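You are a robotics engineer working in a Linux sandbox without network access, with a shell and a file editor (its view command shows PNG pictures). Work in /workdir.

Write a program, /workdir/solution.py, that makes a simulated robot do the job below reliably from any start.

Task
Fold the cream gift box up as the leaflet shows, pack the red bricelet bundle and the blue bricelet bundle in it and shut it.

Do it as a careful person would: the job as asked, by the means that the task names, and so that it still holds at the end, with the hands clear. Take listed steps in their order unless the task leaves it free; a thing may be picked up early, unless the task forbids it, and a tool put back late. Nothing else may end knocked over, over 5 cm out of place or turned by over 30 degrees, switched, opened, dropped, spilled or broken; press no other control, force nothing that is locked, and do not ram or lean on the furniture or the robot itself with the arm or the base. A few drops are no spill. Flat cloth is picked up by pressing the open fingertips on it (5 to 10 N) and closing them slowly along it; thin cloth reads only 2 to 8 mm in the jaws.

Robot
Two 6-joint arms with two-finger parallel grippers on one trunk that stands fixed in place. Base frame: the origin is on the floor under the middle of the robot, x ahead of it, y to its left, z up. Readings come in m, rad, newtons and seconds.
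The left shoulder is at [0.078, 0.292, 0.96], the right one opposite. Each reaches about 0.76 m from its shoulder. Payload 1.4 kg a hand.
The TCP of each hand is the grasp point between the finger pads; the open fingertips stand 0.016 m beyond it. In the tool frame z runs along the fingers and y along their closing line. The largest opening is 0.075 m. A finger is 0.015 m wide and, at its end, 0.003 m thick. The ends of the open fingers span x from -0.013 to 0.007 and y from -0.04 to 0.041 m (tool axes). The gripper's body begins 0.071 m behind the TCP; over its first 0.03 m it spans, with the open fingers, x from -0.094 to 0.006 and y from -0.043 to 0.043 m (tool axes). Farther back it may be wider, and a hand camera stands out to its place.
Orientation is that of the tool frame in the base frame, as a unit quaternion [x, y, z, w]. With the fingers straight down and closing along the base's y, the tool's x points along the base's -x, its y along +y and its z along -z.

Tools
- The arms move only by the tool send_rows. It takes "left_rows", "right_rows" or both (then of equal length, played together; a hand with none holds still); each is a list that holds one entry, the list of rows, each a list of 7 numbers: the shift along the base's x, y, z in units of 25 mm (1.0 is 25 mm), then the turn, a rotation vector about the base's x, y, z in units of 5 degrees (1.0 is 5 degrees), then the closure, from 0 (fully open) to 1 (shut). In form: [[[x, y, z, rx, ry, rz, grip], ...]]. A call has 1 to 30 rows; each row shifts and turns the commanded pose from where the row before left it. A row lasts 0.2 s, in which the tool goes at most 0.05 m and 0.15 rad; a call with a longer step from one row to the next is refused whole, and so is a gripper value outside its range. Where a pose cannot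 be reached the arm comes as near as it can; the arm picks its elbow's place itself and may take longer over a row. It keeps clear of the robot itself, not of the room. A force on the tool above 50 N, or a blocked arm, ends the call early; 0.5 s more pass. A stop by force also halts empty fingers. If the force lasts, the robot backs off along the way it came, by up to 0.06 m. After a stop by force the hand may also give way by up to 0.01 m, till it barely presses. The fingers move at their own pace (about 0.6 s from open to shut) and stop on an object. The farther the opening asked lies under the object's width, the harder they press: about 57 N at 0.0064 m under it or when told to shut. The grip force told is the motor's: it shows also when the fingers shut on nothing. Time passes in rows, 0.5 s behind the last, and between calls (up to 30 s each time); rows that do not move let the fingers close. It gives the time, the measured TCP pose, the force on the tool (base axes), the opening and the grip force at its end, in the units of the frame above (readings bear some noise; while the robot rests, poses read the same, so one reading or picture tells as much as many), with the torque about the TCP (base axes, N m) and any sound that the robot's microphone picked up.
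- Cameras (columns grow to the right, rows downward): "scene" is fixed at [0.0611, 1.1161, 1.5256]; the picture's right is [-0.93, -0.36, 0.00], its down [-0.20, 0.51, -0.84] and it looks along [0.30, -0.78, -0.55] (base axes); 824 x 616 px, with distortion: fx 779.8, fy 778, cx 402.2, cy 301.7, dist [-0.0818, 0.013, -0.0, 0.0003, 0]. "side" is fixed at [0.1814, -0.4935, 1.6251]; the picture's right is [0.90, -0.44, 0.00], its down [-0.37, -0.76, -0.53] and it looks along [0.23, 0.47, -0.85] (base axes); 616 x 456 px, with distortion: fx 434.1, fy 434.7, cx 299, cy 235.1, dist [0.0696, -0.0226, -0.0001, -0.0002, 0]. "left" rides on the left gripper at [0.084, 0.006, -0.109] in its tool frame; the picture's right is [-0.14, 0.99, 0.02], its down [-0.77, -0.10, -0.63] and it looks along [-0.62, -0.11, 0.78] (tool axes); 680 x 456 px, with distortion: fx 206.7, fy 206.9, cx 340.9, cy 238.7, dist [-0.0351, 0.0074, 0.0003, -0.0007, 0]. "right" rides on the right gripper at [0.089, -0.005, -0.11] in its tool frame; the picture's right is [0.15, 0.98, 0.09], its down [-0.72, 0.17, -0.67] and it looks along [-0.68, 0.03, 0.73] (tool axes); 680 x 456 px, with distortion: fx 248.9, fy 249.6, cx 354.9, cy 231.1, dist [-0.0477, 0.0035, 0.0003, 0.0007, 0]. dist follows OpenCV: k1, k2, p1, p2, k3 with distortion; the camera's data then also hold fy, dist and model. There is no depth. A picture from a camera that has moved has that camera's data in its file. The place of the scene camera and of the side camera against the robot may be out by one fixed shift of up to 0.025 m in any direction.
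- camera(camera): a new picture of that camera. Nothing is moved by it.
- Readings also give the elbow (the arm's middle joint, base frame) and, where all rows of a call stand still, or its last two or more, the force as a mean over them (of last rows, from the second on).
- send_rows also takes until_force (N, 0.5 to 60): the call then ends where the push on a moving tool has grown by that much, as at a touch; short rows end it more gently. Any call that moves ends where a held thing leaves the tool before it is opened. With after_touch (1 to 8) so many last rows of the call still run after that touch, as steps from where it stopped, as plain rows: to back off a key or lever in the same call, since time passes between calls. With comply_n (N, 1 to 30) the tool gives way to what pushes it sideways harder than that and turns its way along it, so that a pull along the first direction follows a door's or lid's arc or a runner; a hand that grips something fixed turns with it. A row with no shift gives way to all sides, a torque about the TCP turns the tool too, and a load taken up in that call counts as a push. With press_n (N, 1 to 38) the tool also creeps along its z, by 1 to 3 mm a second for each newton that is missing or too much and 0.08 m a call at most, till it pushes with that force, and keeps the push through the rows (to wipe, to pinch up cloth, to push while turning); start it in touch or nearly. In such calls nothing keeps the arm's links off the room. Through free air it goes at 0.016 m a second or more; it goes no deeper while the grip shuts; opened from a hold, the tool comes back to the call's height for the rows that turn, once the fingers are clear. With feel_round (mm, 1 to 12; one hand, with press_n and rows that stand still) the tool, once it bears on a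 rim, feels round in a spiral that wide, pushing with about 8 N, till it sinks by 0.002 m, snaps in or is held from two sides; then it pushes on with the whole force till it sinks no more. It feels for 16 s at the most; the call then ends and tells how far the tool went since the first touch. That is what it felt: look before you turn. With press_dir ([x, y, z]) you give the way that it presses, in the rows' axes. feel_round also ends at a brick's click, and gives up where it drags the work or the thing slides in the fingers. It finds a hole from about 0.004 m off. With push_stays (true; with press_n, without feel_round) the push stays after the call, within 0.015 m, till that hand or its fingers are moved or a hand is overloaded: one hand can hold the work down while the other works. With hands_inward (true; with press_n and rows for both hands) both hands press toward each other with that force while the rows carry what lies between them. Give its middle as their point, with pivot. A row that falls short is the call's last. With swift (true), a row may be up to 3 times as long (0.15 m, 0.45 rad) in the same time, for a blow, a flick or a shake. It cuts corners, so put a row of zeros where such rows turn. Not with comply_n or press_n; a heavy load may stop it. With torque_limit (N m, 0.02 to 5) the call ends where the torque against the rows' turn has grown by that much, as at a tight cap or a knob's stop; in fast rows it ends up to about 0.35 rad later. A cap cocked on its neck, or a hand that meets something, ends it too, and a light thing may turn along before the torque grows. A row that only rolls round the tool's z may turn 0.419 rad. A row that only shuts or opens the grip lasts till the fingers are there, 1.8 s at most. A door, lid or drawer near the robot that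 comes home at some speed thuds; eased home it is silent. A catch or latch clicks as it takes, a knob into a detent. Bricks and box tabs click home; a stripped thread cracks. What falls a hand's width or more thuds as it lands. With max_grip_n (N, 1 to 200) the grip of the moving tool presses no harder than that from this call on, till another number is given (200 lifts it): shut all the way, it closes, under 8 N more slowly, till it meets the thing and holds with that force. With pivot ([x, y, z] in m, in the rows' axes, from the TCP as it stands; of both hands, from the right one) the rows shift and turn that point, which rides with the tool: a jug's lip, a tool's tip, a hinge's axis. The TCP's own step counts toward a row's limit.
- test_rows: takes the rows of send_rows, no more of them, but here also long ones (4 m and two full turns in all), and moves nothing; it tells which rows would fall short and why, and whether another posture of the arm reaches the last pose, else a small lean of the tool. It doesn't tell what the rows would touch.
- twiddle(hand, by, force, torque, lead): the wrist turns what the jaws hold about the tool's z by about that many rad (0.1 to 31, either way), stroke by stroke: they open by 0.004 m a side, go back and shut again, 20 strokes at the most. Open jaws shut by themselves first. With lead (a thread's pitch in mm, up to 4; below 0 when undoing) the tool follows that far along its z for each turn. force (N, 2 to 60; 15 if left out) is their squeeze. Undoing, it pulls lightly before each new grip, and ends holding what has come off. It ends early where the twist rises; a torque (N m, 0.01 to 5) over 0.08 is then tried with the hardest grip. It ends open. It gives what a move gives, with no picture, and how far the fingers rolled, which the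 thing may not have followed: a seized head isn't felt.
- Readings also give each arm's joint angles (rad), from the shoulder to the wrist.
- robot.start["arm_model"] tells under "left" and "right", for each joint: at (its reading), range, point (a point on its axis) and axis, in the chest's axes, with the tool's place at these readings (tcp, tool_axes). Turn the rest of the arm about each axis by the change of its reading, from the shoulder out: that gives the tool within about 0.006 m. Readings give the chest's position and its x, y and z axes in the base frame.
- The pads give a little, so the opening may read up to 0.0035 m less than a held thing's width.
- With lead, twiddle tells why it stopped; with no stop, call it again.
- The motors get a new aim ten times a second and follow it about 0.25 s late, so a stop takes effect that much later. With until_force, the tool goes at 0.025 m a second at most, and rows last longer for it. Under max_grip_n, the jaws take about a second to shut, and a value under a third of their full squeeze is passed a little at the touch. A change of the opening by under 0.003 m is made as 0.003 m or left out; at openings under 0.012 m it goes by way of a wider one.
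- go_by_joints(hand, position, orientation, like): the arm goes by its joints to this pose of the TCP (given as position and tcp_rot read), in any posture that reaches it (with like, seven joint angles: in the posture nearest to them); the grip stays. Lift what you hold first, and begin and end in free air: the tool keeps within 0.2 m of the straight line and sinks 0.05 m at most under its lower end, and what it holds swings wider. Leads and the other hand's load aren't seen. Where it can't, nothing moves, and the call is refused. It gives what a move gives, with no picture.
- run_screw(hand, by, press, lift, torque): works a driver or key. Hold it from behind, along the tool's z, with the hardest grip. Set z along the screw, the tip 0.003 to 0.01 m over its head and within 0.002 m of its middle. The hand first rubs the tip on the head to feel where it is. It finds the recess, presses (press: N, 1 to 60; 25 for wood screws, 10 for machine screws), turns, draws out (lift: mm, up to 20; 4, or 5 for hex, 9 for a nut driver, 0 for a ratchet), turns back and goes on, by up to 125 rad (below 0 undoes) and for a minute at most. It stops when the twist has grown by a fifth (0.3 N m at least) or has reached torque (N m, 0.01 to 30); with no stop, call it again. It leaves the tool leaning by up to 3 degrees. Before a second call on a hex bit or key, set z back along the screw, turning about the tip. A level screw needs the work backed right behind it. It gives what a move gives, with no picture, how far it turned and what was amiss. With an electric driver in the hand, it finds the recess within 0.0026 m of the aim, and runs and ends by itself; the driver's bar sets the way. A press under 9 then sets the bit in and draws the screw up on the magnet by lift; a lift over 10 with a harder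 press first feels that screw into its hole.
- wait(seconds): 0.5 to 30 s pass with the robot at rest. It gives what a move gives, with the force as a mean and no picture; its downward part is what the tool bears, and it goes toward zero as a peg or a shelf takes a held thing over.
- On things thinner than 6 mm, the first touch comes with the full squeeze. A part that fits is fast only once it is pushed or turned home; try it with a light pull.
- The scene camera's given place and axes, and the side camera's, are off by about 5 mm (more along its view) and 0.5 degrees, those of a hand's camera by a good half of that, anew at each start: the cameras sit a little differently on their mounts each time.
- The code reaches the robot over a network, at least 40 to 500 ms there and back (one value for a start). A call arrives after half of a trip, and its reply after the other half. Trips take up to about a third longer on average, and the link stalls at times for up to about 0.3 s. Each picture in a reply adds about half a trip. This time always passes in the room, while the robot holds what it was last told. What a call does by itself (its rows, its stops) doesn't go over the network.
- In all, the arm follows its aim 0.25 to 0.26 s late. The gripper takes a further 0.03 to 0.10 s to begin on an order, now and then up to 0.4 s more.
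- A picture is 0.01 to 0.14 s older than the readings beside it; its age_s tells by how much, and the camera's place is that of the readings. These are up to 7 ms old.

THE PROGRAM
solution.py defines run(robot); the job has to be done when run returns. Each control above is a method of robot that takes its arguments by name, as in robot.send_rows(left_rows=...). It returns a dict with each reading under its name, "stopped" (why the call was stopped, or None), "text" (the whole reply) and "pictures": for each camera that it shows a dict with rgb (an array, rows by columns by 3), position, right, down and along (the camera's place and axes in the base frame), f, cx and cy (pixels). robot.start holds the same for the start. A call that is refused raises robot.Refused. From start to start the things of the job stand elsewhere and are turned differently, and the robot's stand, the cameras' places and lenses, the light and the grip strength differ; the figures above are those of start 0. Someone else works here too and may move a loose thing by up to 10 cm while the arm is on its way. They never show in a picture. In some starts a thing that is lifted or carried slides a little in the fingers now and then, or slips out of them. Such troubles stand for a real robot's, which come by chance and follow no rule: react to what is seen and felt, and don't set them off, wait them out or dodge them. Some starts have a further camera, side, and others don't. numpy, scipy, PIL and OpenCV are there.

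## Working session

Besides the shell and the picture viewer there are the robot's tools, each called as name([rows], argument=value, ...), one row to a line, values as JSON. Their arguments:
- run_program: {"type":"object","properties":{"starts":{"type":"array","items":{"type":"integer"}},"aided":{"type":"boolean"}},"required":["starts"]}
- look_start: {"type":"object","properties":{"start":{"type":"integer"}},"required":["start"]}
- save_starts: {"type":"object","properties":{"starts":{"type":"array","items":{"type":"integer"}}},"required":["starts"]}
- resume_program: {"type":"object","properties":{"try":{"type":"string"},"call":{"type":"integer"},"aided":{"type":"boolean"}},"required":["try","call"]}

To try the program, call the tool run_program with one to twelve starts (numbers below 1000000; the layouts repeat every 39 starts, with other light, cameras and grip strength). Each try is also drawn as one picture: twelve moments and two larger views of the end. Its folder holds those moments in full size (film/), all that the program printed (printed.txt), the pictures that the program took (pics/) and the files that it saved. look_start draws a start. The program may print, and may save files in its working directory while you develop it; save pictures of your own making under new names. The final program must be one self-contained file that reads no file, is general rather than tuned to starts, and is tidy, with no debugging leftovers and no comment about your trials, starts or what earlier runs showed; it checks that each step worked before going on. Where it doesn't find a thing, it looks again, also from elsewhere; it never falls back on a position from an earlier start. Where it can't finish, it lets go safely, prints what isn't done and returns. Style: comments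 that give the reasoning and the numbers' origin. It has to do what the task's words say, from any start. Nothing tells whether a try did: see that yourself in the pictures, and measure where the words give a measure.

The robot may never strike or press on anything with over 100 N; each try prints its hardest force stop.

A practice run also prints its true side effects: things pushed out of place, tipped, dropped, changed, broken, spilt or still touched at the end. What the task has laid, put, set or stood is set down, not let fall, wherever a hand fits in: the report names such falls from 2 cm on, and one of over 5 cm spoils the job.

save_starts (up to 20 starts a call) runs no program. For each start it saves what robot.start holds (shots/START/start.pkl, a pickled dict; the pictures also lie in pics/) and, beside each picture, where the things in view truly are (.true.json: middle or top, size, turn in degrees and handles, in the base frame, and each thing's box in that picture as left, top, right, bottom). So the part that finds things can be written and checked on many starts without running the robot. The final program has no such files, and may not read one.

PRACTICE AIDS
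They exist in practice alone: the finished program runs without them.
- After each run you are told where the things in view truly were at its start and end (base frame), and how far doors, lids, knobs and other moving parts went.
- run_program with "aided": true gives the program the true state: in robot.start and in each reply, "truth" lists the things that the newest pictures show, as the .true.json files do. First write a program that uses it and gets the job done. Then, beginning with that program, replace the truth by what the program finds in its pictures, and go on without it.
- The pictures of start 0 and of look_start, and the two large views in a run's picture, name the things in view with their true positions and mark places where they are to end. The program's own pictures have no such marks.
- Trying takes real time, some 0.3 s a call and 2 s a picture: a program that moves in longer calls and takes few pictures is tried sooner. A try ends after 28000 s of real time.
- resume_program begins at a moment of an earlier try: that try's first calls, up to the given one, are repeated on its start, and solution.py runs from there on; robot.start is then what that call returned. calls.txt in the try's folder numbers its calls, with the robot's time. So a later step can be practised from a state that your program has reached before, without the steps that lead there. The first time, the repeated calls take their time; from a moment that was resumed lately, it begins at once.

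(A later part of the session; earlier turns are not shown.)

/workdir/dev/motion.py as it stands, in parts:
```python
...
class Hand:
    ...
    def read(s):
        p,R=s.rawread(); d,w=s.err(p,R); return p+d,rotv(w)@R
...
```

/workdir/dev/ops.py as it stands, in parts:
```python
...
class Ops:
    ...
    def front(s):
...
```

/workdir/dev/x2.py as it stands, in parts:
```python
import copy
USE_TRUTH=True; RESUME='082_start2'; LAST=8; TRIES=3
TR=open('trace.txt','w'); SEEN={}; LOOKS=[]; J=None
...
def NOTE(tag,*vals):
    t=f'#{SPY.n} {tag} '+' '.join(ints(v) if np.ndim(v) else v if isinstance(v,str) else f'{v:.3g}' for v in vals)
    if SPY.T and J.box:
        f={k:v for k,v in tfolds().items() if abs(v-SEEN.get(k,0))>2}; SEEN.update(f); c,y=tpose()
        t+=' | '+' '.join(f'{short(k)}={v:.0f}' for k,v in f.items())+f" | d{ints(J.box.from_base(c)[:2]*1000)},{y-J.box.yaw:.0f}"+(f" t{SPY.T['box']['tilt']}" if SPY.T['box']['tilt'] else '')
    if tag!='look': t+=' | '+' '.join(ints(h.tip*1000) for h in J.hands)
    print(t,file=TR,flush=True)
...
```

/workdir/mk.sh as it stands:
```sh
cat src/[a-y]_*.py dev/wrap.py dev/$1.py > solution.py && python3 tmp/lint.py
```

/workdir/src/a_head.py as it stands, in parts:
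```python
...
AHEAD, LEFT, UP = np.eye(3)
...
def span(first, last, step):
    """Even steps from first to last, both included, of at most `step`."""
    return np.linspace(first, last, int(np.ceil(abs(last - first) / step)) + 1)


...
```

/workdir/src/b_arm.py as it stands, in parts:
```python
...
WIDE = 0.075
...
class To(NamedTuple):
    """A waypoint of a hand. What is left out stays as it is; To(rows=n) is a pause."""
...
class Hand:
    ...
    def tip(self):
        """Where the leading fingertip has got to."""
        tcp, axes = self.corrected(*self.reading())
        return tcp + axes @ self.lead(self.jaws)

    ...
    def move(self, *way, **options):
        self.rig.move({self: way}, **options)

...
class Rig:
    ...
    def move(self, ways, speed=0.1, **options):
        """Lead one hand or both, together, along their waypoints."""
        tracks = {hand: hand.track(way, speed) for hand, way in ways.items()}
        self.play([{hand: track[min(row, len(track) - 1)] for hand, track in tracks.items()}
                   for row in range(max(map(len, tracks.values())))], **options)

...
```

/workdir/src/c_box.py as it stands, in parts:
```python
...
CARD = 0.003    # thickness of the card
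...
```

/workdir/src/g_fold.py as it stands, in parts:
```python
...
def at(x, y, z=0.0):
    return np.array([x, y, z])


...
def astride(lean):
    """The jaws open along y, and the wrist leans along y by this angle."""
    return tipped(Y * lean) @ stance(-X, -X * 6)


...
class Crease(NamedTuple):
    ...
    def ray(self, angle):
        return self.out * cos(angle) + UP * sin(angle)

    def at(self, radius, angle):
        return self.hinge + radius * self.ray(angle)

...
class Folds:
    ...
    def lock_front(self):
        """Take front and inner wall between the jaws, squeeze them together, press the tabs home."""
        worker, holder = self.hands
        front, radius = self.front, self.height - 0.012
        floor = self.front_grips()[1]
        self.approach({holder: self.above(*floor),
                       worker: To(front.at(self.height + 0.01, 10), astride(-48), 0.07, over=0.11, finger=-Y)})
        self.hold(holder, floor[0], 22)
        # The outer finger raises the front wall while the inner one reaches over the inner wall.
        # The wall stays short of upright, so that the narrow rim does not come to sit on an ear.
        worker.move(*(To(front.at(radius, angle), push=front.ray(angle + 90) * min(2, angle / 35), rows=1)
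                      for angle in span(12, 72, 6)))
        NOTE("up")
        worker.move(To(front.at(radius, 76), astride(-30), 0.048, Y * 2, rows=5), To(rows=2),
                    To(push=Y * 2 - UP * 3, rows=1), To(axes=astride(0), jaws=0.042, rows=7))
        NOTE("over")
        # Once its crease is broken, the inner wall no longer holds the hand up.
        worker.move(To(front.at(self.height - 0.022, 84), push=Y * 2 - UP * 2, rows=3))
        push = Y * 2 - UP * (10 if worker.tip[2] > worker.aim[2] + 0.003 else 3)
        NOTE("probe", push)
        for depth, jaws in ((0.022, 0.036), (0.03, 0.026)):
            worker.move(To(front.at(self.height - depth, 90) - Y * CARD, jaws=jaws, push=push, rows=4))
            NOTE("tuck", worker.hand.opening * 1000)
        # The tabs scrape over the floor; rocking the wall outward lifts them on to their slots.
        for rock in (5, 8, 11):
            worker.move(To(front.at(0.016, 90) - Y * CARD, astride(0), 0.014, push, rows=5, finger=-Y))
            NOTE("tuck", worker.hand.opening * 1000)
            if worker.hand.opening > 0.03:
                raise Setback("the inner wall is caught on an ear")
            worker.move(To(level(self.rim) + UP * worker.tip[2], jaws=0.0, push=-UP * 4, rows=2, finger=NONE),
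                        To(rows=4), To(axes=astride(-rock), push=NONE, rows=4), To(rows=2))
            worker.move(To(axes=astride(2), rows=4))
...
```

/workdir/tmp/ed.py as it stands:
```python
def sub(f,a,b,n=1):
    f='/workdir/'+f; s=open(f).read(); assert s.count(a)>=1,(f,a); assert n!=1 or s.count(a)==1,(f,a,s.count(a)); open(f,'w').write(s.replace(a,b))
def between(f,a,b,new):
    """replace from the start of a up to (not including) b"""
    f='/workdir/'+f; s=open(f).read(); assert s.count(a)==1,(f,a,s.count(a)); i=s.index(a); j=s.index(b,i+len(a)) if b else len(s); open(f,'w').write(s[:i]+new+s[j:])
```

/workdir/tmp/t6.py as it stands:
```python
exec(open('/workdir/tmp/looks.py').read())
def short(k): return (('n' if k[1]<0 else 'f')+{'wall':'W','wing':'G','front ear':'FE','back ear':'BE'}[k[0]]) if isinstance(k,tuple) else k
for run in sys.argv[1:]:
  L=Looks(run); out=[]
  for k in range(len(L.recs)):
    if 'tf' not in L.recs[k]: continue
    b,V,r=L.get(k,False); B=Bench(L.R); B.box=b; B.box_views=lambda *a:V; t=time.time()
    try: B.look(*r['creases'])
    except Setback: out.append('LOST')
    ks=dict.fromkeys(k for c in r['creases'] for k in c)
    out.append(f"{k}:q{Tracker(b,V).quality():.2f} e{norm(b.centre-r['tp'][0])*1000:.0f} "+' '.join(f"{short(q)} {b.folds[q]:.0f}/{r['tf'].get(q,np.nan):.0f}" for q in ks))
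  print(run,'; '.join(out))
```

resume_program(try="082_start2", call=284, aided=true)

```text
start 2: the program ran to its end; ended at 814 s after 43 calls; force stops 0; side effects: none; picture: runs/083_start2/film.png
truly, at the start (base frame, m): cream gift box middle [0.373, 0.091, 0.733], turned 39.0 degrees; bricelet bundle middle [0.514, -0.223, 0.744], turned 11.0 degrees; cream gift box inside top [0.372, 0.092, 0.735], turned 39.0 degrees; bricelet bundle middle [0.431, 0.522, 0.744], turned -150.0 degrees; cream gift box right lid wing middle [0.313, 0.325, 0.733], turned to 0.0 degrees (shut 90.0, open 0.0); cream gift box left front ear middle [0.359, -0.068, 0.733], turned to -0.0 degrees (shut 90.0, open 0.0); cream gift box right back ear middle [0.389, 0.246, 0.733], turned to 0.0 degrees (shut 90.0, open 0.0); cream gift box left side middle [0.286, 0.022, 0.733], turned to 0.0 degrees (shut 90.0, open 0.0); cream gift box lid middle [0.237, 0.26, 0.733], turned to -0.0 degrees (shut 90.0, open 0.0); cream gift box front wall middle [0.442, 0.005, 0.733], turned to -0.0 degrees (shut 90.0, open 0.0); cream gift box wall top middle [0.459, -0.016, 0.733], turned to -0.0 degrees (shut 90.0, open 0.0); cream gift box back wall middle [0.303, 0.177, 0.733], turned to -0.0 degrees (shut 90.0, open 0.0); cream gift box inner wall middle [0.475, -0.036, 0.733], turned to 0.0 degrees (shut 90.0, open 0.0); cream gift box lid flap middle [0.174, 0.338, 0.733], turned to 0.0 degrees (shut 90.0, open 0.0); cream gift box right side middle [0.459, 0.16, 0.733], turned to 0.0 degrees (shut 90.0, open 0.0); cream gift box left lid wing middle [0.157, 0.199, 0.733], turned to 0.0 degrees (shut 90.0, open 0.0)
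truly, at the end (base frame, m): cream gift box middle [0.403, -0.161, 0.733], turned 4.0 degrees; bricelet bundle middle [0.489, -0.439, 0.744], turned 14.0 degrees; cream gift box inside top [0.403, -0.16, 0.735], turned 4.0 degrees; bricelet bundle middle [0.431, 0.522, 0.744], turned -150.0 degrees; cream gift box wall top middle [0.409, -0.246, 0.78], turned to 78.4 degrees (shut 90.0, open 0.0); cream gift box inner wall middle [0.408, -0.242, 0.758], turned to 100.6 degrees (shut 90.0, open 0.0); cream gift box front wall middle [0.409, -0.249, 0.757], turned to 89.5 degrees (shut 90.0, open 0.0); cream gift box lid middle [0.388, 0.055, 0.733], turned to 0.0 degrees (shut 90.0, open 0.0); cream gift box back wall middle [0.395, -0.051, 0.733], turned to -0.0 degrees (shut 90.0, open 0.0); cream gift box right side middle [0.49, -0.155, 0.757], turned to 88.9 degrees (shut 90.0, open 0.0); cream gift box left side middle [0.316, -0.167, 0.757], turned to 90.2 degrees (shut 90.0, open 0.0); cream gift box left lid wing middle [0.288, 0.051, 0.734], turned to 0.1 degrees (shut 90.0, open 0.0); cream gift box right back ear middle [0.459, -0.074, 0.757], turned to 92.5 degrees (shut 90.0, open 0.0); cream gift box left back ear middle [0.336, -0.083, 0.756], turned to 94.3 degrees (shut 90.0, open 0.0); cream gift box right lid wing middle [0.488, 0.065, 0.734], turned to 0.0 degrees (shut 90.0, open 0.0); cream gift box lid flap middle [0.381, 0.155, 0.734], turned to 0.1 degrees (shut 90.0, open 0.0)
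truly, parts that move: cream gift box right lid wing turns from 90 (shut) to 0 (open) degrees: 0 at the start, 0 to 0 on the way, 0 at the end; cream gift box left front ear turns from 90 (shut) to 0 (open) degrees: -0 at the start, -77.7 to 164.7 on the way, 89.6 at the end; cream gift box right back ear turns from 90 (shut) to 0 (open) degrees: 0 at the start, -22 to 161.4 on the way, 92.5 at the end; cream gift box left side turns from 90 (shut) to 0 (open) degrees: 0 at the start, 0 to 160.5 on the way, 90.2 at the end; cream gift box lid turns from 90 (shut) to 0 (open) degrees: -0 at the start, -0 to 1.6 on the way, 0 at the end; cream gift box front wall turns from 90 (shut) to 0 (open) degrees: -0 at the start, -0 to 91.3 on the way, 89.5 at the end; cream gift box wall top turns from 90 (shut) to 0 (open) degrees: -0 at the start, -0.1 to 91.7 on the way, 78.4 at the end; cream gift box back wall turns from 90 (shut) to 0 (open) degrees: -0 at the start, -1.3 to 1.9 on the way, -0 at the end
the inner wall's tabs home: the inner wall is caught on an ear
   HEARD 317 click, click
ALL DONE
```

```bash
cd /workdir && cut -d'|' -f1,2,4 runs/083_start2/trace.txt | cut -c1-110
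```

```text
== 7 the inner wall's tabs home #284
#288 up  | front=80 rim=52 nW=90 nFE=93 nBE=94 fW=85 fFE=89 fBE=92 | -10,-96,30 -9,38,-7
#289 over  | front=86 rim=88 inner=11 fW=90 fFE=110 | -10,-89,32 -9,38,-7
#290 probe 0,2,-10 |  | -9,-88,30 -9,38,-7
#291 tuck 51.2 |  | -10,-86,30 -9,38,-7
#292 tuck 50.8 | front=80 rim=91 inner=17 nFE=89 fFE=97 | -10,-87,28 -9,38,-8
#293 tuck 43.1 | front=74 rim=15 inner=109 fFE=89 | -10,-89,26 -9,38,-8
  >> the inner wall's tabs home: the inner wall is caught on an ear
#302 look q0.42 391,-164,4 front~56 rim~0 inner~0 | front=52 rim=31 inner=63 fW=85 
#306 up  | front=74 rim=38 | -10,-94,34 -9,38,-7
#307 over  | front=85 rim=49 inner=72 | -10,-88,31 -9,38,-7
#308 probe 0,2,-3 | front=88 inner=74 fFE=91 | -10,-85,25 -9,38,-7
#309 tuck 36 | rim=52 inner=79 | -10,-85,24 -9,38,-7
#310 tuck 26 | rim=62 inner=89 | -10,-85,16 -9,38,-7
#311 tuck 12.4 | rim=68 inner=105 fW=88 | -10,-85,16 -9,38,-7
#313 rock 8.4 | rim=73 inner=107 | -10,-80,16 -9,38,-7
#315 slip 14 | front=90 | -11,-81,14 -9,38,-7
#316 slip 22 |  | -11,-81,13 -9,37,-7
  >>    HEARD 317 click, click
#317 slip 28 | rim=80 inner=101 | -13,-81,11 -9,37,-8
#319 open  |  | -8,-82,7 -9,38,-7
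#327 look q0.41 387,-160,4 front~88 rim~60 inner~0 |  
  >> ALL DONE
```

```bash
cd /workdir && cat > tmp/p1.py <<'EOF'
exec(open('/workdir/tmp/ed.py').read())
G='src/g_fold.py'
sub(G,"front, radius = self.front, self.height - 0.012","front, radius = self.front, self.height - 0.014")
between(G,"        # The wall stays short of upright, so that","        # The tabs scrape over",'''        worker.move(*(To(front.at(radius, angle), push=front.ray(angle + 90) * min(3, angle / 25), rows=1)
                      for angle in span(12, 84, 6)))
        NOTE("up")
        # Its pad takes the edge along, as the hand rolls upright and sinks. A hard squeeze would
        # pin the other pad to the front wall, and fold the rim up instead of down.
        worker.move(To(front.at(radius, 88), astride(-38), self.height, Y * 3, rows=5), To(rows=4),
                    To(push=(Y - UP) * 3, rows=1), To(axes=astride(0), jaws=0.036, push=Y * 2 - UP * 2, rows=10),
                    max_grip_n=15)
        NOTE("over", worker.hand.opening * 1000)
        deep = front.at(self.height - 0.028, 90) - Y * CARD
        for force in span(2, 26, 4):
            if worker.tip[2] > deep[2] + 0.002:
                worker.move(To(deep, push=Y * 2 - UP * force, rows=4))
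                NOTE("sink", force, worker.hand.opening * 1000)
        push = Y * 2 - UP * 3
        worker.move(To(deep, jaws=0.026, push=push, rows=6), max_grip_n=200)
        NOTE("tuck", worker.hand.opening * 1000)
''')
sub(G,"astride(-48), 0.07, over=0.11","astride(-48), WIDE, over=0.11")
EOF
python3 tmp/p1.py && sh mk.sh x2 | grep -v attr
```

```text
(no output)
```

resume_program(try="082_start2", call=284, aided=true)

```text
start 2: the program ran to its end; ended at 902 s after 79 calls; force stops 0; side effects: none; picture: runs/084_start2/film.png
truly, at the start (base frame, m): cream gift box middle [0.373, 0.091, 0.733], turned 39.0 degrees; bricelet bundle middle [0.514, -0.223, 0.744], turned 11.0 degrees; cream gift box inside top [0.372, 0.092, 0.735], turned 39.0 degrees; bricelet bundle middle [0.431, 0.522, 0.744], turned -150.0 degrees; cream gift box right lid wing middle [0.313, 0.325, 0.733], turned to 0.0 degrees (shut 90.0, open 0.0); cream gift box left front ear middle [0.359, -0.068, 0.733], turned to -0.0 degrees (shut 90.0, open 0.0); cream gift box right back ear middle [0.389, 0.246, 0.733], turned to 0.0 degrees (shut 90.0, open 0.0); cream gift box left side middle [0.286, 0.022, 0.733], turned to 0.0 degrees (shut 90.0, open 0.0); cream gift box lid middle [0.237, 0.26, 0.733], turned to -0.0 degrees (shut 90.0, open 0.0); cream gift box front wall middle [0.442, 0.005, 0.733], turned to -0.0 degrees (shut 90.0, open 0.0); cream gift box wall top middle [0.459, -0.016, 0.733], turned to -0.0 degrees (shut 90.0, open 0.0); cream gift box back wall middle [0.303, 0.177, 0.733], turned to -0.0 degrees (shut 90.0, open 0.0); cream gift box inner wall middle [0.475, -0.036, 0.733], turned to 0.0 degrees (shut 90.0, open 0.0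); cream gift box lid flap middle [0.174, 0.338, 0.733], turned to 0.0 degrees (shut 90.0, open 0.0); cream gift box right side middle [0.459, 0.16, 0.733], turned to 0.0 degrees (shut 90.0, open 0.0); cream gift box left lid wing middle [0.157, 0.199, 0.733], turned to 0.0 degrees (shut 90.0, open 0.0)
truly, at the end (base frame, m): cream gift box middle [0.404, -0.157, 0.734], turned 3.0 degrees; bricelet bundle middle [0.489, -0.439, 0.744], turned 14.0 degrees; cream gift box inside top [0.404, -0.155, 0.735], turned 3.0 degrees; bricelet bundle middle [0.431, 0.522, 0.744], turned -150.0 degrees; cream gift box inner wall middle [0.41, -0.252, 0.785], turned to 73.8 degrees (shut 90.0, open 0.0); cream gift box wall top middle [0.411, -0.273, 0.773], turned to 32.5 degrees (shut 90.0, open 0.0); cream gift box front wall middle [0.41, -0.259, 0.752], turned to 52.1 degrees (shut 90.0, open 0.0); cream gift box right front ear middle [0.468, -0.238, 0.759], turned to 88.6 degrees (shut 90.0, open 0.0); cream gift box left front ear middle [0.353, -0.244, 0.756], turned to 89.6 degrees (shut 90.0, open 0.0); cream gift box lid middle [0.391, 0.059, 0.733], turned to -0.0 degrees (shut 90.0, open 0.0); cream gift box back wall middle [0.398, -0.046, 0.734], turned to -0.0 degrees (shut 90.0, open 0.0); cream gift box right side middle [0.493, -0.151, 0.757], turned to 85.1 degrees (shut 90.0, open 0.0); cream gift box left lid wing middle [0.291, 0.056, 0.734], turned to 0.1 degrees (shut 90.0, open 0.0); cream gift box left side middle [0.317, -0.162, 0.757], turned to 90.2 degrees (shut 90.0, open 0.0); cream gift box right lid wing middle [0.491, 0.068, 0.734], turned to 0.1 degrees (shut 90.0, open 0.0); cream gift box left back ear middle [0.338, -0.078, 0.756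], turned to 94.2 degrees (shut 90.0, open 0.0)
truly, parts that move: cream gift box right lid wing turns from 90 (shut) to 0 (open) degrees: 0 at the start, 0 to 0.1 on the way, 0.1 at the end; cream gift box left front ear turns from 90 (shut) to 0 (open) degrees: -0 at the start, -0 to 93.3 on the way, 89.6 at the end; cream gift box right back ear turns from 90 (shut) to 0 (open) degrees: 0 at the start, 0 to 92.5 on the way, 92.4 at the end; cream gift box left side turns from 90 (shut) to 0 (open) degrees: 0 at the start, 0 to 90.2 on the way, 90.2 at the end; cream gift box lid turns from 90 (shut) to 0 (open) degrees: -0 at the start, -0 to -0 on the way, -0 at the end; cream gift box front wall turns from 90 (shut) to 0 (open) degrees: -0 at the start, -0 to 90.6 on the way, 52.1 at the end; cream gift box wall top turns from 90 (shut) to 0 (open) degrees: -0 at the start, -0 to 90.5 on the way, 32.5 at the end; cream gift box back wall turns from 90 (shut) to 0 (open) degrees: -0 at the start, -0 to -0 on the way, -0 at the end
the inner wall's tabs home: the inner wall is caught on an ear
the inner wall's tabs home: not yet as it should be
the inner wall's tabs home: not yet as it should be
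FAILED 7 the inner wall's tabs home
```

```bash
cd /workdir && cut -d'|' -f1,2,4 runs/084_start2/trace.txt | cut -c1-110; python3 tmp/t6.py 080_start0 080_start1 080_start2 | sed 's/[0-9]*:q[0-9.]* e[0-4] ; //g'
```

```text
== 7 the inner wall's tabs home #284
#288 up  | front=91 rim=52 nW=90 nFE=93 nBE=94 fW=85 fFE=94 fBE=92 | -10,-89,29 -9,38,-7
#289 over 51.2 | front=87 rim=90 inner=12 fW=92 fFE=106 | -10,-85,28 -9,38,-7
#290 sink 2 51.2 |  | -10,-85,27 -9,38,-7
#291 sink 6 51.2 |  | -10,-85,26 -9,38,-7
#292 sink 10 51.2 |  | -10,-85,26 -9,38,-7
#293 sink 14 51.2 |  | -10,-85,24 -9,38,-7
#294 sink 18 51.2 | inner=16 fFE=104 | -11,-84,22 -8,38,-7
#295 sink 22 50.2 | rim=85 inner=24 | -11,-84,13 -9,38,-7
#296 tuck 38.4 | front=83 rim=2 inner=124 nFE=90 fW=89 fFE=89 | -10,-91,14 -9,38,-7
#297 tuck 38.4 |  | -10,-85,14 -9,38,-7
  >> the inner wall's tabs home: the inner wall is caught on an ear
#306 look q0.44 392,-158,4 front~50 rim~60 inner~42 | front=52 rim=18 inner=74 fW=85 
#310 up  | front=87 rim=26 | -10,-86,34 -9,37,-7
#311 over 36 | front=90 rim=38 inner=84 fFE=92 | -9,-85,31 -9,37,-7
#312 sink 2 36 | rim=43 inner=93 | -9,-86,19 -9,37,-7
#313 tuck 25.4 | rim=47 inner=104 | -9,-87,17 -9,37,-7
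#314 tuck 12.4 | rim=53 inner=118 fW=88 | -8,-87,16 -9,37,-7
#316 rock 8.1 | rim=62 | -9,-82,16 -9,37,-7
#318 slip 14 |  | -9,-82,14 -9,37,-7
#319 slip 22 |  | -10,-82,13 -9,37,-7
#320 slip 28 | rim=65 inner=115 | -11,-82,11 -9,37,-7
#321 slip 33 | rim=70 inner=110 | -15,-82,7 -9,37,-7
#323 open  | front=52 rim=31 inner=74 fW=85 fFE=88 | -7,-81,5 -9,37,-7
#331 look q0.43 391,-157,4 front~54 rim~0 inner~0 |  
  >> the inner wall's tabs home: not yet as it should be
#338 look q0.43 392,-157,4 front~54 rim~0 inner~0 |  
#342 up  | front=87 | -10,-87,32 -9,38,-7
#343 over 37.5 | front=90 rim=39 inner=82 fFE=92 | -9,-85,31 -9,38,-7
#344 sink 2 34.7 | rim=44 inner=93 | -9,-87,20 -9,38,-7
#345 tuck 25.1 | rim=49 inner=103 | -9,-88,16 -9,38,-7
#346 tuck 13 | rim=54 inner=117 fW=88 fFE=90 | -9,-88,15 -9,38,-7
#348 rock 8.1 | rim=61 | -9,-83,16 -9,38,-7
#350 slip 14 |  | -10,-83,14 -9,38,-7
#351 slip 22 |  | -10,-83,13 -9,38,-7
#352 slip 28 | rim=66 inner=114 | -12,-83,11 -9,38,-7
#353 slip 33 | rim=71 inner=109 | -16,-84,6 -9,38,-7
#355 open  | front=52 rim=32 inner=74 fW=85 | -7,-82,3 -9,38,-7
#363 look q0.43 392,-158,4 front~54 rim~0 inner~0 |  
  >> the inner wall's tabs home: not yet as it should be
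  >> FAILED 7 the inner wall's tabs home
080_start0 2:q0.31 e2 nW 48/46 nFE 0/0 nBE 0/0; 3:q0.31 e2 nW 48/46 nFE 0/0 nBE 0/0; 4:q0.33 e2 nW 96/93 nFE -45/-41 nBE 0/-41; 6:q0.22 e51 ; 9:q0.31 e1 fW 114/94 fFE 0/-43 fBE 0/-43; 10:q0.30 e2 fBE 93/92; 11:q0.31 e1 nBE 96/94; 12:q0.32 e2 nFE 93/94; 13:q0.32 e2 fFE 93/94; 16:q0.39 e2 front 50/51 rim 30/27 inner 0/2; 17:q0.38 e2 front 50/51 rim 30/27 inner 0/2; 18:q0.37 e1 front 52/52 rim 30/48 inner 0/2; 19:q0.42 e1 front 50/51 rim 60/52 inner 42/59; 20:q0.41 e1 front 50/51 rim 60/52 inner 42/59; 21:q0.38 e1 front 88/90 rim 90/79 inner 63/100; 22:q0.40 e2 back 6/8 lid 0/-2 flap 22/19; 23:q0.44 e2 flap 56/53; 24:q0.44 e1 nG 4/5; 25:q0.44 e1 nG 4/5; 26:q0.47 e2 nG 104/100; 28:q0.50 e2 fG 118/66; 29:q0.50 e2 fG 118/66; 30:q0.48 e1 fG 94/98; 34:q0.56 e2 back 75/86 lid 90/79; 35:q0.53 e2 back 90/86 lid 72/79; 36:q0.49 e8 back 90/78 lid 48/59; 37:q0.57 e2 back 75/78 lid 66/59; 38:q0.30 e9 ; 40:q0.35 e23 ; 41:q0.53 e2 back 45/50 lid 48/44
080_start1 2:q0.33 e1 nW 0/1 nFE 5/0 nBE 0/0; 3:q0.34 e1 nW 4/5 nFE 0/0 nBE 0/0; 4:q0.33 e1 nW 4/5 nFE 0/0 nBE 0/0; 5:q0.35 e1 nW 94/92 nFE -50/-43 nBE -45/-43; 9:q0.34 e0 fW 90/93 fFE -45/-43 fBE 0/-43; 10:q0.34 e2 fBE 93/91; 11:q0.37 e1 nBE 99/94; 12:q0.36 e2 nFE 90/94; 13:q0.36 e1 fFE 90/92; 15:q0.39 e2 front 48/49 rim 30/52 inner 0/2; 16:q0.40 e2 front 48/51 rim 60/57 inner 21/25; 18:q0.41 e2 front 84/90 rim 90/81 inner 105/98; 19:q0.41 e3 back 3/8 lid 6/-1 flap 14/18; 20:q0.44 e3 flap 54/53; 21:q0.45 e2 nG 102/99; 23:q0.48 e3 fG 98/101; 26:q0.52 e3 back 75/83 lid 72/64; 27:q0.52 e3 back 75/83 lid 72/65; 28:q0.34 e47 back 90/52 lid 60/82; 29:q0.31 e34 back 75/53 lid 84/80; LOST; 33:q0.16 e50 
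080_start2 2:q0.38 e0 nW 96/94 nFE -45/-43 nBE -55/-43; 4:q0.37 e1 fW 96/94 fFE -45/-44 fBE -50/-44; 5:q0.36 e1 fBE 93/91; 6:q0.37 e1 nBE 96/94; 7:q0.38 e3 nFE 93/94; 8:q0.38 e3 fFE 93/92; 9:q0.40 e1 front 48/48 rim 30/53 inner 0/1; 10:q0.43 e2 front 84/90 rim 90/80 inner 84/100; 11:q0.46 e2 back 3/10 lid 9/-2 flap 6/16; 12:q0.48 e2 flap 58/56; 13:q0.49 e2 nG 56/53; 14:q0.49 e2 nG 54/53; 15:q0.50 e3 nG 104/100; 17:q0.52 e2 fG 4/0; 18:q0.51 e1 fG 2/0; 19:q0.54 e2 fG 68/67; 20:q0.54 e1 fG 66/67; 21:q0.53 e3 fG 90/90; 24:q0.58 e1 back 75/83 lid 72/65; 25:q0.59 e2 back 75/83 lid 72/65; 26:q0.58 e2 back 75/82 lid 72/65; 27:q0.57 e1 back 75/82 lid 72/64; LOST; 28:q0.14 e94 ; LOST; 29:q0.19 e175 back 90/5 lid 90/45
```

```bash
cd /workdir && sed -i "s/RESUME='082_start2'/RESUME='080_start1'/" dev/x2.py && sh mk.sh x2 | grep -v attr
```

```text
(no output)
```

resume_program(try="080_start1", call=335, aided=true)

```text
start 1: the program ran to its end; ended at 919 s after 76 calls; force stops 0; side effects: none; picture: runs/085_start1/film.png
truly, at the start (base frame, m): cream gift box middle [0.419, -0.011, 0.738], turned -23.0 degrees; bricelet bundle middle [0.39, 0.483, 0.749], turned 30.0 degrees; cream gift box inside top [0.419, -0.009, 0.739], turned -23.0 degrees; bricelet bundle middle [0.528, -0.278, 0.749], turned -89.0 degrees; cream gift box left lid wing middle [0.412, 0.232, 0.738], turned to 0.0 degrees (shut 90.0, open 0.0); cream gift box left front ear middle [0.272, -0.074, 0.738], turned to -0.0 degrees (shut 90.0, open 0.0); cream gift box wall top middle [0.364, -0.139, 0.738], turned to -0.0 degrees (shut 90.0, open 0.0); cream gift box front wall middle [0.375, -0.114, 0.738], turned to -0.0 degrees (shut 90.0, open 0.0); cream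 gift box inner wall middle [0.354, -0.165, 0.738], turned to -0.0 degrees (shut 90.0, open 0.0); cream gift box left back ear middle [0.36, 0.135, 0.738], turned to 0.0 degrees (shut 90.0, open 0.0); cream gift box lid middle [0.503, 0.191, 0.738], turned to 0.0 degrees (shut 90.0, open 0.0); cream gift box left side middle [0.317, 0.032, 0.738], turned to 0.0 degrees (shut 90.0, open 0.0); cream gift box lid flap middle [0.543, 0.285, 0.738], turned to 0.0 degrees (shut 90.0, open 0.0); cream gift box back wall middle [0.462, 0.092, 0.738], turned to -0.0 degrees (shut 90.0, open 0.0); cream gift box right front ear middle [0.476, -0.159, 0.738], turned to -0.0 degrees (shut 90.0, open 0.0); cream gift box right side middle [0.521, -0.054, 0.738], turned to 0.0 degrees (shut 90.0, open 0.0)
truly, at the end (base frame, m): cream gift box middle [0.403, -0.165, 0.738], turned -7.0 degrees; bricelet bundle middle [0.352, 0.563, 0.749], turned 13.0 degrees; cream gift box inside top [0.403, -0.163, 0.739], turned -7.0 degrees; bricelet bundle middle [0.453, -0.517, 0.749], turned 164.0 degrees; cream gift box inner wall middle [0.392, -0.26, 0.792], turned to 78.4 degrees (shut 90.0, open 0.0); cream gift box wall top middle [0.39, -0.282, 0.78], turned to 27.0 degrees (shut 90.0, open 0.0); cream gift box front wall middle [0.391, -0.267, 0.757], turned to 52.2 degrees (shut 90.0, open 0.0); cream gift box left front ear middle [0.339, -0.242, 0.762], turned to 89.3 degrees (shut 90.0, open 0.0); cream gift box right front ear middle [0.448, -0.255, 0.761], turned to 89.4 degrees (shut 90.0, open 0.0); cream gift box lid middle [0.428, 0.052, 0.738], turned to 0.0 degrees (shut 90.0, open 0.0); cream gift box left side middle [0.318, -0.155, 0.762], turned to 90.8 degrees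 (shut 90.0, open 0.0); cream gift box left lid wing middle [0.328, 0.067, 0.738], turned to 0.1 degrees (shut 90.0, open 0.0); cream gift box back wall middle [0.416, -0.054, 0.738], turned to -0.0 degrees (shut 90.0, open 0.0); cream gift box right side middle [0.488, -0.175, 0.762], turned to 91.1 degrees (shut 90.0, open 0.0); cream gift box right lid wing middle [0.528, 0.044, 0.738], turned to 0.0 degrees (shut 90.0, open 0.0); cream gift box left back ear middle [0.354, -0.077, 0.762], turned to 93.8 degrees (shut 90.0, open 0.0)
truly, parts that move: cream gift box left lid wing turns from 90 (shut) to 0 (open) degrees: 0 at the start, 0 to 0.1 on the way, 0.1 at the end; cream gift box left front ear turns from 90 (shut) to 0 (open) degrees: -0 at the start, -78.9 to 165.4 on the way, 89.3 at the end; cream gift box wall top turns from 90 (shut) to 0 (open) degrees: -0 at the start, -4.3 to 95.1 on the way, 27 at the end; cream gift box front wall turns from 90 (shut) to 0 (open) degrees: -0 at the start, -0 to 90.6 on the way, 52.2 at the end; cream gift box inner wall turns from 90 (shut) to 0 (open) degrees: -0 at the start, -0 to 133.6 on the way, 78.4 at the end; cream gift box left back ear turns from 90 (shut) to 0 (open) degrees: 0 at the start, -78.9 to 165.9 on the way, 93.8 at the end; cream gift box lid turns from 90 (shut) to 0 (open) degrees: 0 at the start, 0 to 1.6 on the way, 0 at the end; cream gift box left side turns from 90 (shut) to 0 (open) degrees: 0 at the start, 0 to 160.9 on the way, 90.8 at the end
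the inner wall's tabs home: the inner wall is caught on an ear
the inner wall's tabs home: not yet as it should be
the inner wall's tabs home: not yet as it should be
FAILED 7 the inner wall's tabs home
```

```bash
cd /workdir && cut -d'|' -f1,2,4 runs/085_start1/trace.txt | cut -c1-110; sed -i "s/LAST=8/LAST=99/; s/TRIES=3/TRIES=2/" dev/x2.py && sh mk.sh x2 | grep -v attr
```

```text
== 7 the inner wall's tabs home #335
#339 up  | front=89 rim=52 nW=90 nFE=92 nBE=94 fW=91 fFE=92 fBE=91 | -16,-90,38 -5,37,-3
#340 over 54 | rim=91 inner=7 | -16,-82,39 -5,37,-3
#341 sink 2 53.2 | front=86 rim=95 inner=11 | -16,-85,33 -5,37,-3
#342 sink 6 52.8 |  | -16,-85,31 -5,37,-3
#343 sink 10 50.5 | inner=22 | -17,-85,17 -5,37,-3
#344 tuck 37.9 | rim=-2 inner=132 nFE=89 fFE=89 | -16,-88,16 -5,37,-3
#345 tuck 37.6 | rim=-4 | -16,-83,16 -5,37,-3
  >> the inner wall's tabs home: the inner wall is caught on an ear
#354 look q0.42 409,-156,-6 front~40 rim~60 inner~42 | front=50 rim=14 inner=78 
#358 up  | front=90 rim=21 | -15,-90,37 -5,37,-3
#359 over 37.5 | rim=30 inner=86 | -15,-89,36 -6,37,-3
#360 sink 2 34.8 | rim=37 inner=99 | -15,-91,22 -6,37,-3
#361 tuck 24.8 | rim=41 inner=109 | -14,-92,21 -6,37,-3
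#362 tuck 13.7 | rim=48 inner=122 | -14,-92,18 -5,37,-3
#364 rock 8.3 | rim=61 inner=118 | -15,-87,17 -5,37,-3
#366 slip 14 |  | -15,-88,17 -5,37,-3
#367 slip 22 |  | -16,-88,16 -5,37,-3
#368 slip 28 |  | -17,-88,15 -5,37,-3
#369 slip 33 | rim=65 inner=115 | -20,-89,10 -5,37,-3
#371 open  | front=55 rim=26 inner=78 | -11,-85,10 -5,37,-3
#379 look q0.41 409,-158,-6 front~42 rim~90 inner~21 | front=52 
  >> the inner wall's tabs home: not yet as it should be
#386 look q0.44 408,-158,-6 front~46 rim~60 inner~42 |  
#390 up  | front=90 | -16,-90,38 -5,37,-3
#391 over 37.4 | rim=32 inner=86 | -16,-90,35 -5,37,-3
#392 sink 2 35.7 | front=86 rim=39 inner=100 | -16,-93,22 -5,37,-3
#393 tuck 25.3 | front=90 rim=42 inner=107 | -15,-92,21 -5,37,-3
#394 tuck 15.4 | rim=49 inner=118 | -15,-90,17 -5,37,-3
#396 rock 8.3 | rim=60 | -15,-89,17 -4,36,-3
#398 slip 14 |  | -15,-89,16 -4,36,-3
#399 slip 22 |  | -15,-89,16 -4,36,-3
#400 slip 28 | rim=64 inner=116 | -16,-89,15 -4,36,-3
#401 slip 33 | rim=67 inner=113 | -20,-91,9 -4,36,-3
#403 open  | front=54 rim=27 inner=78 | -12,-85,7 -4,36,-3
#411 look q0.42 411,-162,-6 front~42 rim~90 inner~21 |  
  >> the inner wall's tabs home: not yet as it should be
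  >> FAILED 7 the inner wall's tabs home
```

resume_program(try="080_start1", call=538, aided=true)

```text
start 1: the program ran to its end; ended at 1388 s after 88 calls; force stops 0; side effects: gift box lid is still touched; picture: runs/086_start1/film.png
truly, at the start (base frame, m): cream gift box middle [0.419, -0.011, 0.738], turned -23.0 degrees; bricelet bundle middle [0.39, 0.483, 0.749], turned 30.0 degrees; cream gift box inside top [0.419, -0.009, 0.739], turned -23.0 degrees; bricelet bundle middle [0.528, -0.278, 0.749], turned -89.0 degrees; cream gift box left lid wing middle [0.412, 0.232, 0.738], turned to 0.0 degrees (shut 90.0, open 0.0); cream gift box left front ear middle [0.272, -0.074, 0.738], turned to -0.0 degrees (shut 90.0, open 0.0); cream gift box wall top middle [0.364, -0.139, 0.738], turned to -0.0 degrees (shut 90.0, open 0.0); cream gift box front wall middle [0.375, -0.114, 0.738], turned to -0.0 degrees (shut 90.0, open 0.0); cream gift box inner wall middle [0.354, -0.165, 0.738], turned to -0.0 degrees (shut 90.0, open 0.0); cream gift box left back ear middle [0.36, 0.135, 0.738], turned to 0.0 degrees (shut 90.0, open 0.0); cream gift box lid middle [0.503, 0.191, 0.738], turned to 0.0 degrees (shut 90.0, open 0.0); cream gift box left side middle [0.317, 0.032, 0.738], turned to 0.0 degrees (shut 90.0, open 0.0); cream gift box lid flap middle [0.543, 0.285, 0.738], turned to 0.0 degrees (shut 90.0, open 0.0); cream gift box back wall middle [0.462, 0.092, 0.738], turned to -0.0 degrees (shut 90.0, open 0.0); cream gift box right front ear middle [0.476, -0.159, 0.738], turned to -0.0 degrees (shut 90.0, open 0.0); cream gift box right side middle [0.521, -0.054, 0.738], turned to 0.0 degrees (shut 90.0, open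 0.0)
truly, at the end (base frame, m): cream gift box middle [0.431, -0.13, 0.738], turned 14.0 degrees; bricelet bundle middle [0.394, -0.158, 0.752], turned -73.0 degrees; cream gift box inside top [0.43, -0.128, 0.739], turned 14.0 degrees; bricelet bundle middle [0.474, -0.138, 0.752], turned -81.0 degrees; cream gift box lid flap middle [0.424, -0.101, 0.907], turned to 46.6 degrees (shut 90.0, open 0.0); cream gift box lid middle [0.409, -0.043, 0.831], turned to 93.1 degrees (shut 90.0, open 0.0); cream gift box left lid wing middle [0.34, -0.077, 0.825], turned to 110.6 degrees (shut 90.0, open 0.0); cream gift box right lid wing middle [0.485, -0.042, 0.825], turned to 112.6 degrees (shut 90.0, open 0.0); cream gift box left back ear middle [0.353, -0.08, 0.762], turned to 126.5 degrees (shut 90.0, open 0.0); cream gift box left side middle [0.347, -0.15, 0.762], turned to 91.1 degrees (shut 90.0, open 0.0); cream gift box wall top middle [0.45, -0.212, 0.787], turned to 81.4 degrees (shut 90.0, open 0.0); cream gift box right back ear middle [0.475, -0.048, 0.762], turned to 123.1 degrees (shut 90.0, open 0.0); cream gift box back wall middle [0.405, -0.024, 0.749], turned to 26.7 degrees (shut 90.0, open 0.0); cream gift box inner wall middle [0.45, -0.208, 0.763], turned to 97.7 degrees (shut 90.0, open 0.0); cream gift box right side middle [0.514, -0.11, 0.762], turned to 91.0 degrees (shut 90.0, open 0.0); cream gift box front wall middle [0.451, -0.215, 0.762], turned to 89.5 degrees (shut 90.0, open 0.0)
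truly, parts that move: cream gift box left lid wing turns from 90 (shut) to 0 (open) degrees: 0 at the start, 0 to 172 on the way, 110.6 at the end; cream gift box left front ear turns from 90 (shut) to 0 (open) degrees: -0 at the start, -0 to 92.2 on the way, 89.6 at the end; cream gift box wall top turns from 90 (shut) to 0 (open) degrees: -0 at the start, -0 to 98.5 on the way, 81.4 at the end; cream gift box front wall turns from 90 (shut) to 0 (open) degrees: -0 at the start, -0 to 90.6 on the way, 89.5 at the end; cream gift box inner wall turns from 90 (shut) to 0 (open) degrees: -0 at the start, -0 to 111 on the way, 97.7 at the end; cream gift box left back ear turns from 90 (shut) to 0 (open) degrees: 0 at the start, 0 to 142.9 on the way, 126.5 at the end; cream gift box lid turns from 90 (shut) to 0 (open) degrees: 0 at the start, -1.6 to 134.9 on the way, 93.1 at the end; cream gift box left side turns from 90 (shut) to 0 (open) degrees: 0 at the start, 0 to 91.6 on the way, 91.1 at the end
the lid shut: not yet as it should be
the lid shut: stopped in row 2 (right hand): the held thing left the tool; the commanded pose is now the measured one
FAILED 14 the lid shut
```

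```bash
cd /workdir && cut -c1-120 runs/086_start1/trace.txt
```

```text
== 14 the lid shut #538
#547 lifted  | front=90 rim=81 inner=98 lid=5 flap=54 nW=90 nFE=90 nBE=93 nG=99 fW=91 fFE=90 fBE=90 fG=101 | d-1,-1,-0 |
#550 up  | back=82 lid=8 | d0,-4,-1 | -13,-87,46 -9,90,177
#551 lid  | back=90 lid=53 | d0,-4,-1 | -13,-87,46 -12,-10,121
#552 straddle  |  | d2,-6,-1 | -11,-90,136 -11,-10,120
#555 bend 149 1 0.412 | back=88 lid=64 flap=72 | d3,-3,-1 | -10,-70,114 -6,87,35
#556 bend 149 1.8 1.22 |  | d3,-3,-1 | -10,-67,114 -7,89,34
#557 bend 149 2.6 2.15 | back=84 lid=67 | d3,-3,-1 | -10,-65,113 -6,90,34
#558 bend 149 3.4 3.08 | flap=74 nBE=91 | d3,-2,-1 | -10,-65,113 -6,90,34
#559 bend 149 4.2 4.02 | flap=76 | d3,-2,-1 | -10,-64,112 -6,90,34
#560 bend 149 5 5.34 | flap=80 | d2,-2,-1 | -10,-63,112 -6,90,34
#561 bend 149 5.8 11 | flap=99 | d3,-2,-1 | -10,-57,110 -6,90,34
#562 bend 149 6.4 12.7 | flap=103 | d3,-2,-1 | -10,-56,110 -6,90,34
#563 bend 149 6.75 14.5 | flap=108 | d3,-2,-0 | -9,-54,109 -6,89,34
#564 bend 151 6.82 14.9 | flap=110 | d3,-2,-0 | -9,-57,102 -7,89,35
#565 bend 153 6.83 14.8 | lid=70 | d3,-2,-0 | -9,-58,98 -7,89,35
#566 bend 155 6.87 14.8 |  | d3,-2,-0 | -9,-60,93 -7,89,34
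#567 bend 157 6.9 15 | lid=74 | d3,-2,-0 | -9,-62,87 -7,89,34
#568 bend 159 6.9 14.6 |  | d3,-1,-0 | -9,-63,83 -7,89,35
#569 bend 161 6.96 14.9 | lid=77 | d3,-1,-0 | -9,-64,78 -7,89,35
#570 bend 163 6.98 14.8 |  | d3,-1,-0 | -9,-65,72 -7,89,35
#571 bend 165 7.01 14.6 | back=86 lid=80 | d3,-1,-0 | -9,-66,67 -7,89,35
#572 bend 167 7.06 14.8 |  | d3,-1,-0 | -9,-66,62 -7,89,35
#572 in  |  | d3,-1,-0 | -9,-66,62 -7,89,35
#583 pressed  | lid=90 flap=18 | d4,-1,-1 | -12,-16,51 -5,90,34
#592 look q0.55 407,-38,5 back~75 lid~72 | back=82 lid=63 flap=38 | d0,3,-1
  >> the lid shut: not yet as it should be
#599 look q0.54 408,-49,7 back~75 lid~78 |  | d0,2,-1
#603 up  | back=50 lid=54 | d0,2,-1 | -12,-133,74 -9,91,174
#604 lid  | back=61 lid=62 | d5,-68,4 | -12,-133,74 -9,-11,126
#605 straddle  | flap=45 nG=101 | d6,-69,4 | -10,-91,165 -8,-11,125
#608 bend 149 1 -12 | flap=50 nBE=95 nG=104 | d14,-39,3 | -2,-58,160 -8,86,38
#609 bend 149 1.8 -10.1 | back=58 lid=65 | d14,-39,3 | -2,-56,160 -8,86,38
#610 bend 149 2.6 24.5 | back=10 lid=114 flap=52 nBE=132 nG=119 fBE=134 fG=118 | d15,-39,4 | -3,-37,125 -7,85,38
#611 bend 151 2 27.8 | back=-0 lid=126 nBE=142 fBE=142 | d15,-38,4 | -2,-40,113 -7,85,38
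#612 bend 153 1.4 27.5 | fG=121 | d15,-38,4 | -2,-42,109 -7,85,38
#613 bend 155 0.8 25.4 | lid=129 nG=124 fG=124 | d15,-38,4 | -2,-47,104 -7,85,38
#614 bend 157 0.2 24.1 |  | d15,-38,4 | -1,-50,101 -7,85,38
#615 bend 159 0 22.6 | nG=127 fG=127 | d15,-38,4 | -1,-53,97 -7,85,38
#616 bend 161 0 21.5 | back=3 | d15,-37,4 | -1,-55,93 -7,85,38
#617 bend 163 0 21.5 | lid=132 flap=55 nG=130 fG=131 | d15,-37,4 | -1,-56,91 -7,85,38
#618 bend 165 0 20.8 | nG=133 fG=133 | d15,-37,4 | -1,-58,86 -7,85,38
#619 bend 167 0 19.9 | back=5 nG=136 fG=136 | d15,-37,4 | -1,-60,82 -7,85,38
#620 bend 169 0 20.4 | lid=134 | d15,-37,4 | -1,-60,79 -7,85,38
#621 bend 171 0 22.8 | flap=59 nG=140 fG=140 | d16,-34,4 | 0,-59,74 -7,85,38
  >> the lid shut: stopped in row 2 (right hand): the held thing left the tool; the commanded pose is now the measured o
#624 fix step 1.88 | back=26 lid=94 flap=47 nBE=128 nG=111 fBE=124 fG=113 | d17,-63,6 | -3,-36,119 -6,93,121
#625 fix step 0.793 |  | d17,-64,6 | -3,-36,119 -3,111,118
  >> FAILED 14 the lid shut
```

```bash
cd /workdir && python3 tmp/lv2.py 086_start1 571 576 | cut -c1-190
```

```text
#571 t1300 box 0,0,0 |r -12,-65,67 -12,-13,76 w52 F8,0,1 |l -10,90,35 w0 F-1,6,1 | wt=81 iw=98 fw=90 lfe=90 rfe=90 l=80 llw=98 rlw=100 lf=112 bw=86 ls=90 rs=91 lbe=89 rbe=89 
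#572 t1301 box 0,0,0 |r -12,-65,62 -13,-14,73 w52 F4,-3,2 |l -10,90,35 w0 F-1,5,2 | l=82 
#573 t1305 box 1,-1,-1 |r -12,-87,61 -15,-13,57 w75 F-5,-6,2 |l -11,92,34 w0 F0,1,1 | l=88 lf=46 
#574 t1306 box 1,-1,-1 |r -13,-87,61 -15,-13,56 w75 F-3,-6,4 |l -11,92,34 w0 F0,0,2 | lf=44 
#575 t1307 box 1,-1,-1 |r -13,-87,60 -15,-13,55 w75 F-4,-5,4 |l -11,92,34 w0 F-1,0,1 | lf=40 
#576 t1308 box 1,-1,-1 |r -12,-87,60 -15,-13,54 w75 F-5,-5,5 |l -11,92,34 w0 F0,0,2 | lf=37 
```

```bash
cd /workdir && python3 tmp/lv2.py 086_start1 584 604 | cut -c1-170 | sed 's/ F[-0-9,]*//g'; ls runs/086_start1/pics | head -20 | tr '\n' ' '
```

```text
#584 t1317 box 0,0,0 |r -12,-90,57 -15,-15,51 w75 |l -19,126,33 w0 | wt=81 iw=98 fw=90 lfe=90 rfe=90 l=90 llw=98 rlw=100 lf=17 bw=87 ls=90 rs=91 lbe=89 r
#585 t1320 box -1,-1,0 |r -11,-89,90 -14,-14,86 w75 |l -21,130,88 w0 | l=77 lf=36 bw=86 
#586 t1324 box -1,-1,0 |r -12,-89,90 -14,-15,86 w75 |l -47,195,132 26,214,136 w75 |  
#587 t1326 box -3,-22,4 |r 5,-102,127 -18,-31,134 w75 |l -29,219,132 44,233,136 w75 | l=63 bw=82 
#588 t1327 box -3,-22,4 |r 5,-102,127 -18,-31,134 w75 |l -29,219,132 44,233,136 w75 |  
#593 t1330 box -2,-34,6 |r 6,-115,126 -15,-44,133 w75 |l -21,232,132 53,243,135 w75 | l=65 
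#594 t1332 box -2,-34,6 |r 6,-115,126 -16,-44,133 w75 |l -36,207,131 38,218,135 w75 |  
#595 t1332 box -2,-34,6 |r 6,-115,126 -16,-44,133 w75 |l -36,207,131 38,218,135 w75 |  
#600 t1339 box -2,-34,6 |r 6,-115,126 -16,-44,133 w75 |l -16,347,9 w0 |  
#601 t1341 box -2,-34,6 |r -10,-135,74 w0 |l -16,346,9 w0 | l=54 lf=38 bw=50 
#602 t1348 box -2,-34,6 |r -10,-135,74 w0 |l -10,123,174 w0 |  
#603 t1349 box -2,-34,6 |r -10,-135,74 w0 |l -10,89,174 w0 |  
#604 t1353 box 11,-103,11 |r -21,-64,74 w0 |l -10,57,126 w0 | l=62 bw=61 
596_side.json 596_side.png 649_left.json 649_left.png 650_right.json 650_right.png 651_scene.json 651_scene.png 652_side.json 652_side.png 656_left.json 656_left.png 657_right.json 657_right.png 658_scene.json 658_scene.png 659_side.json 659_side.png 
```

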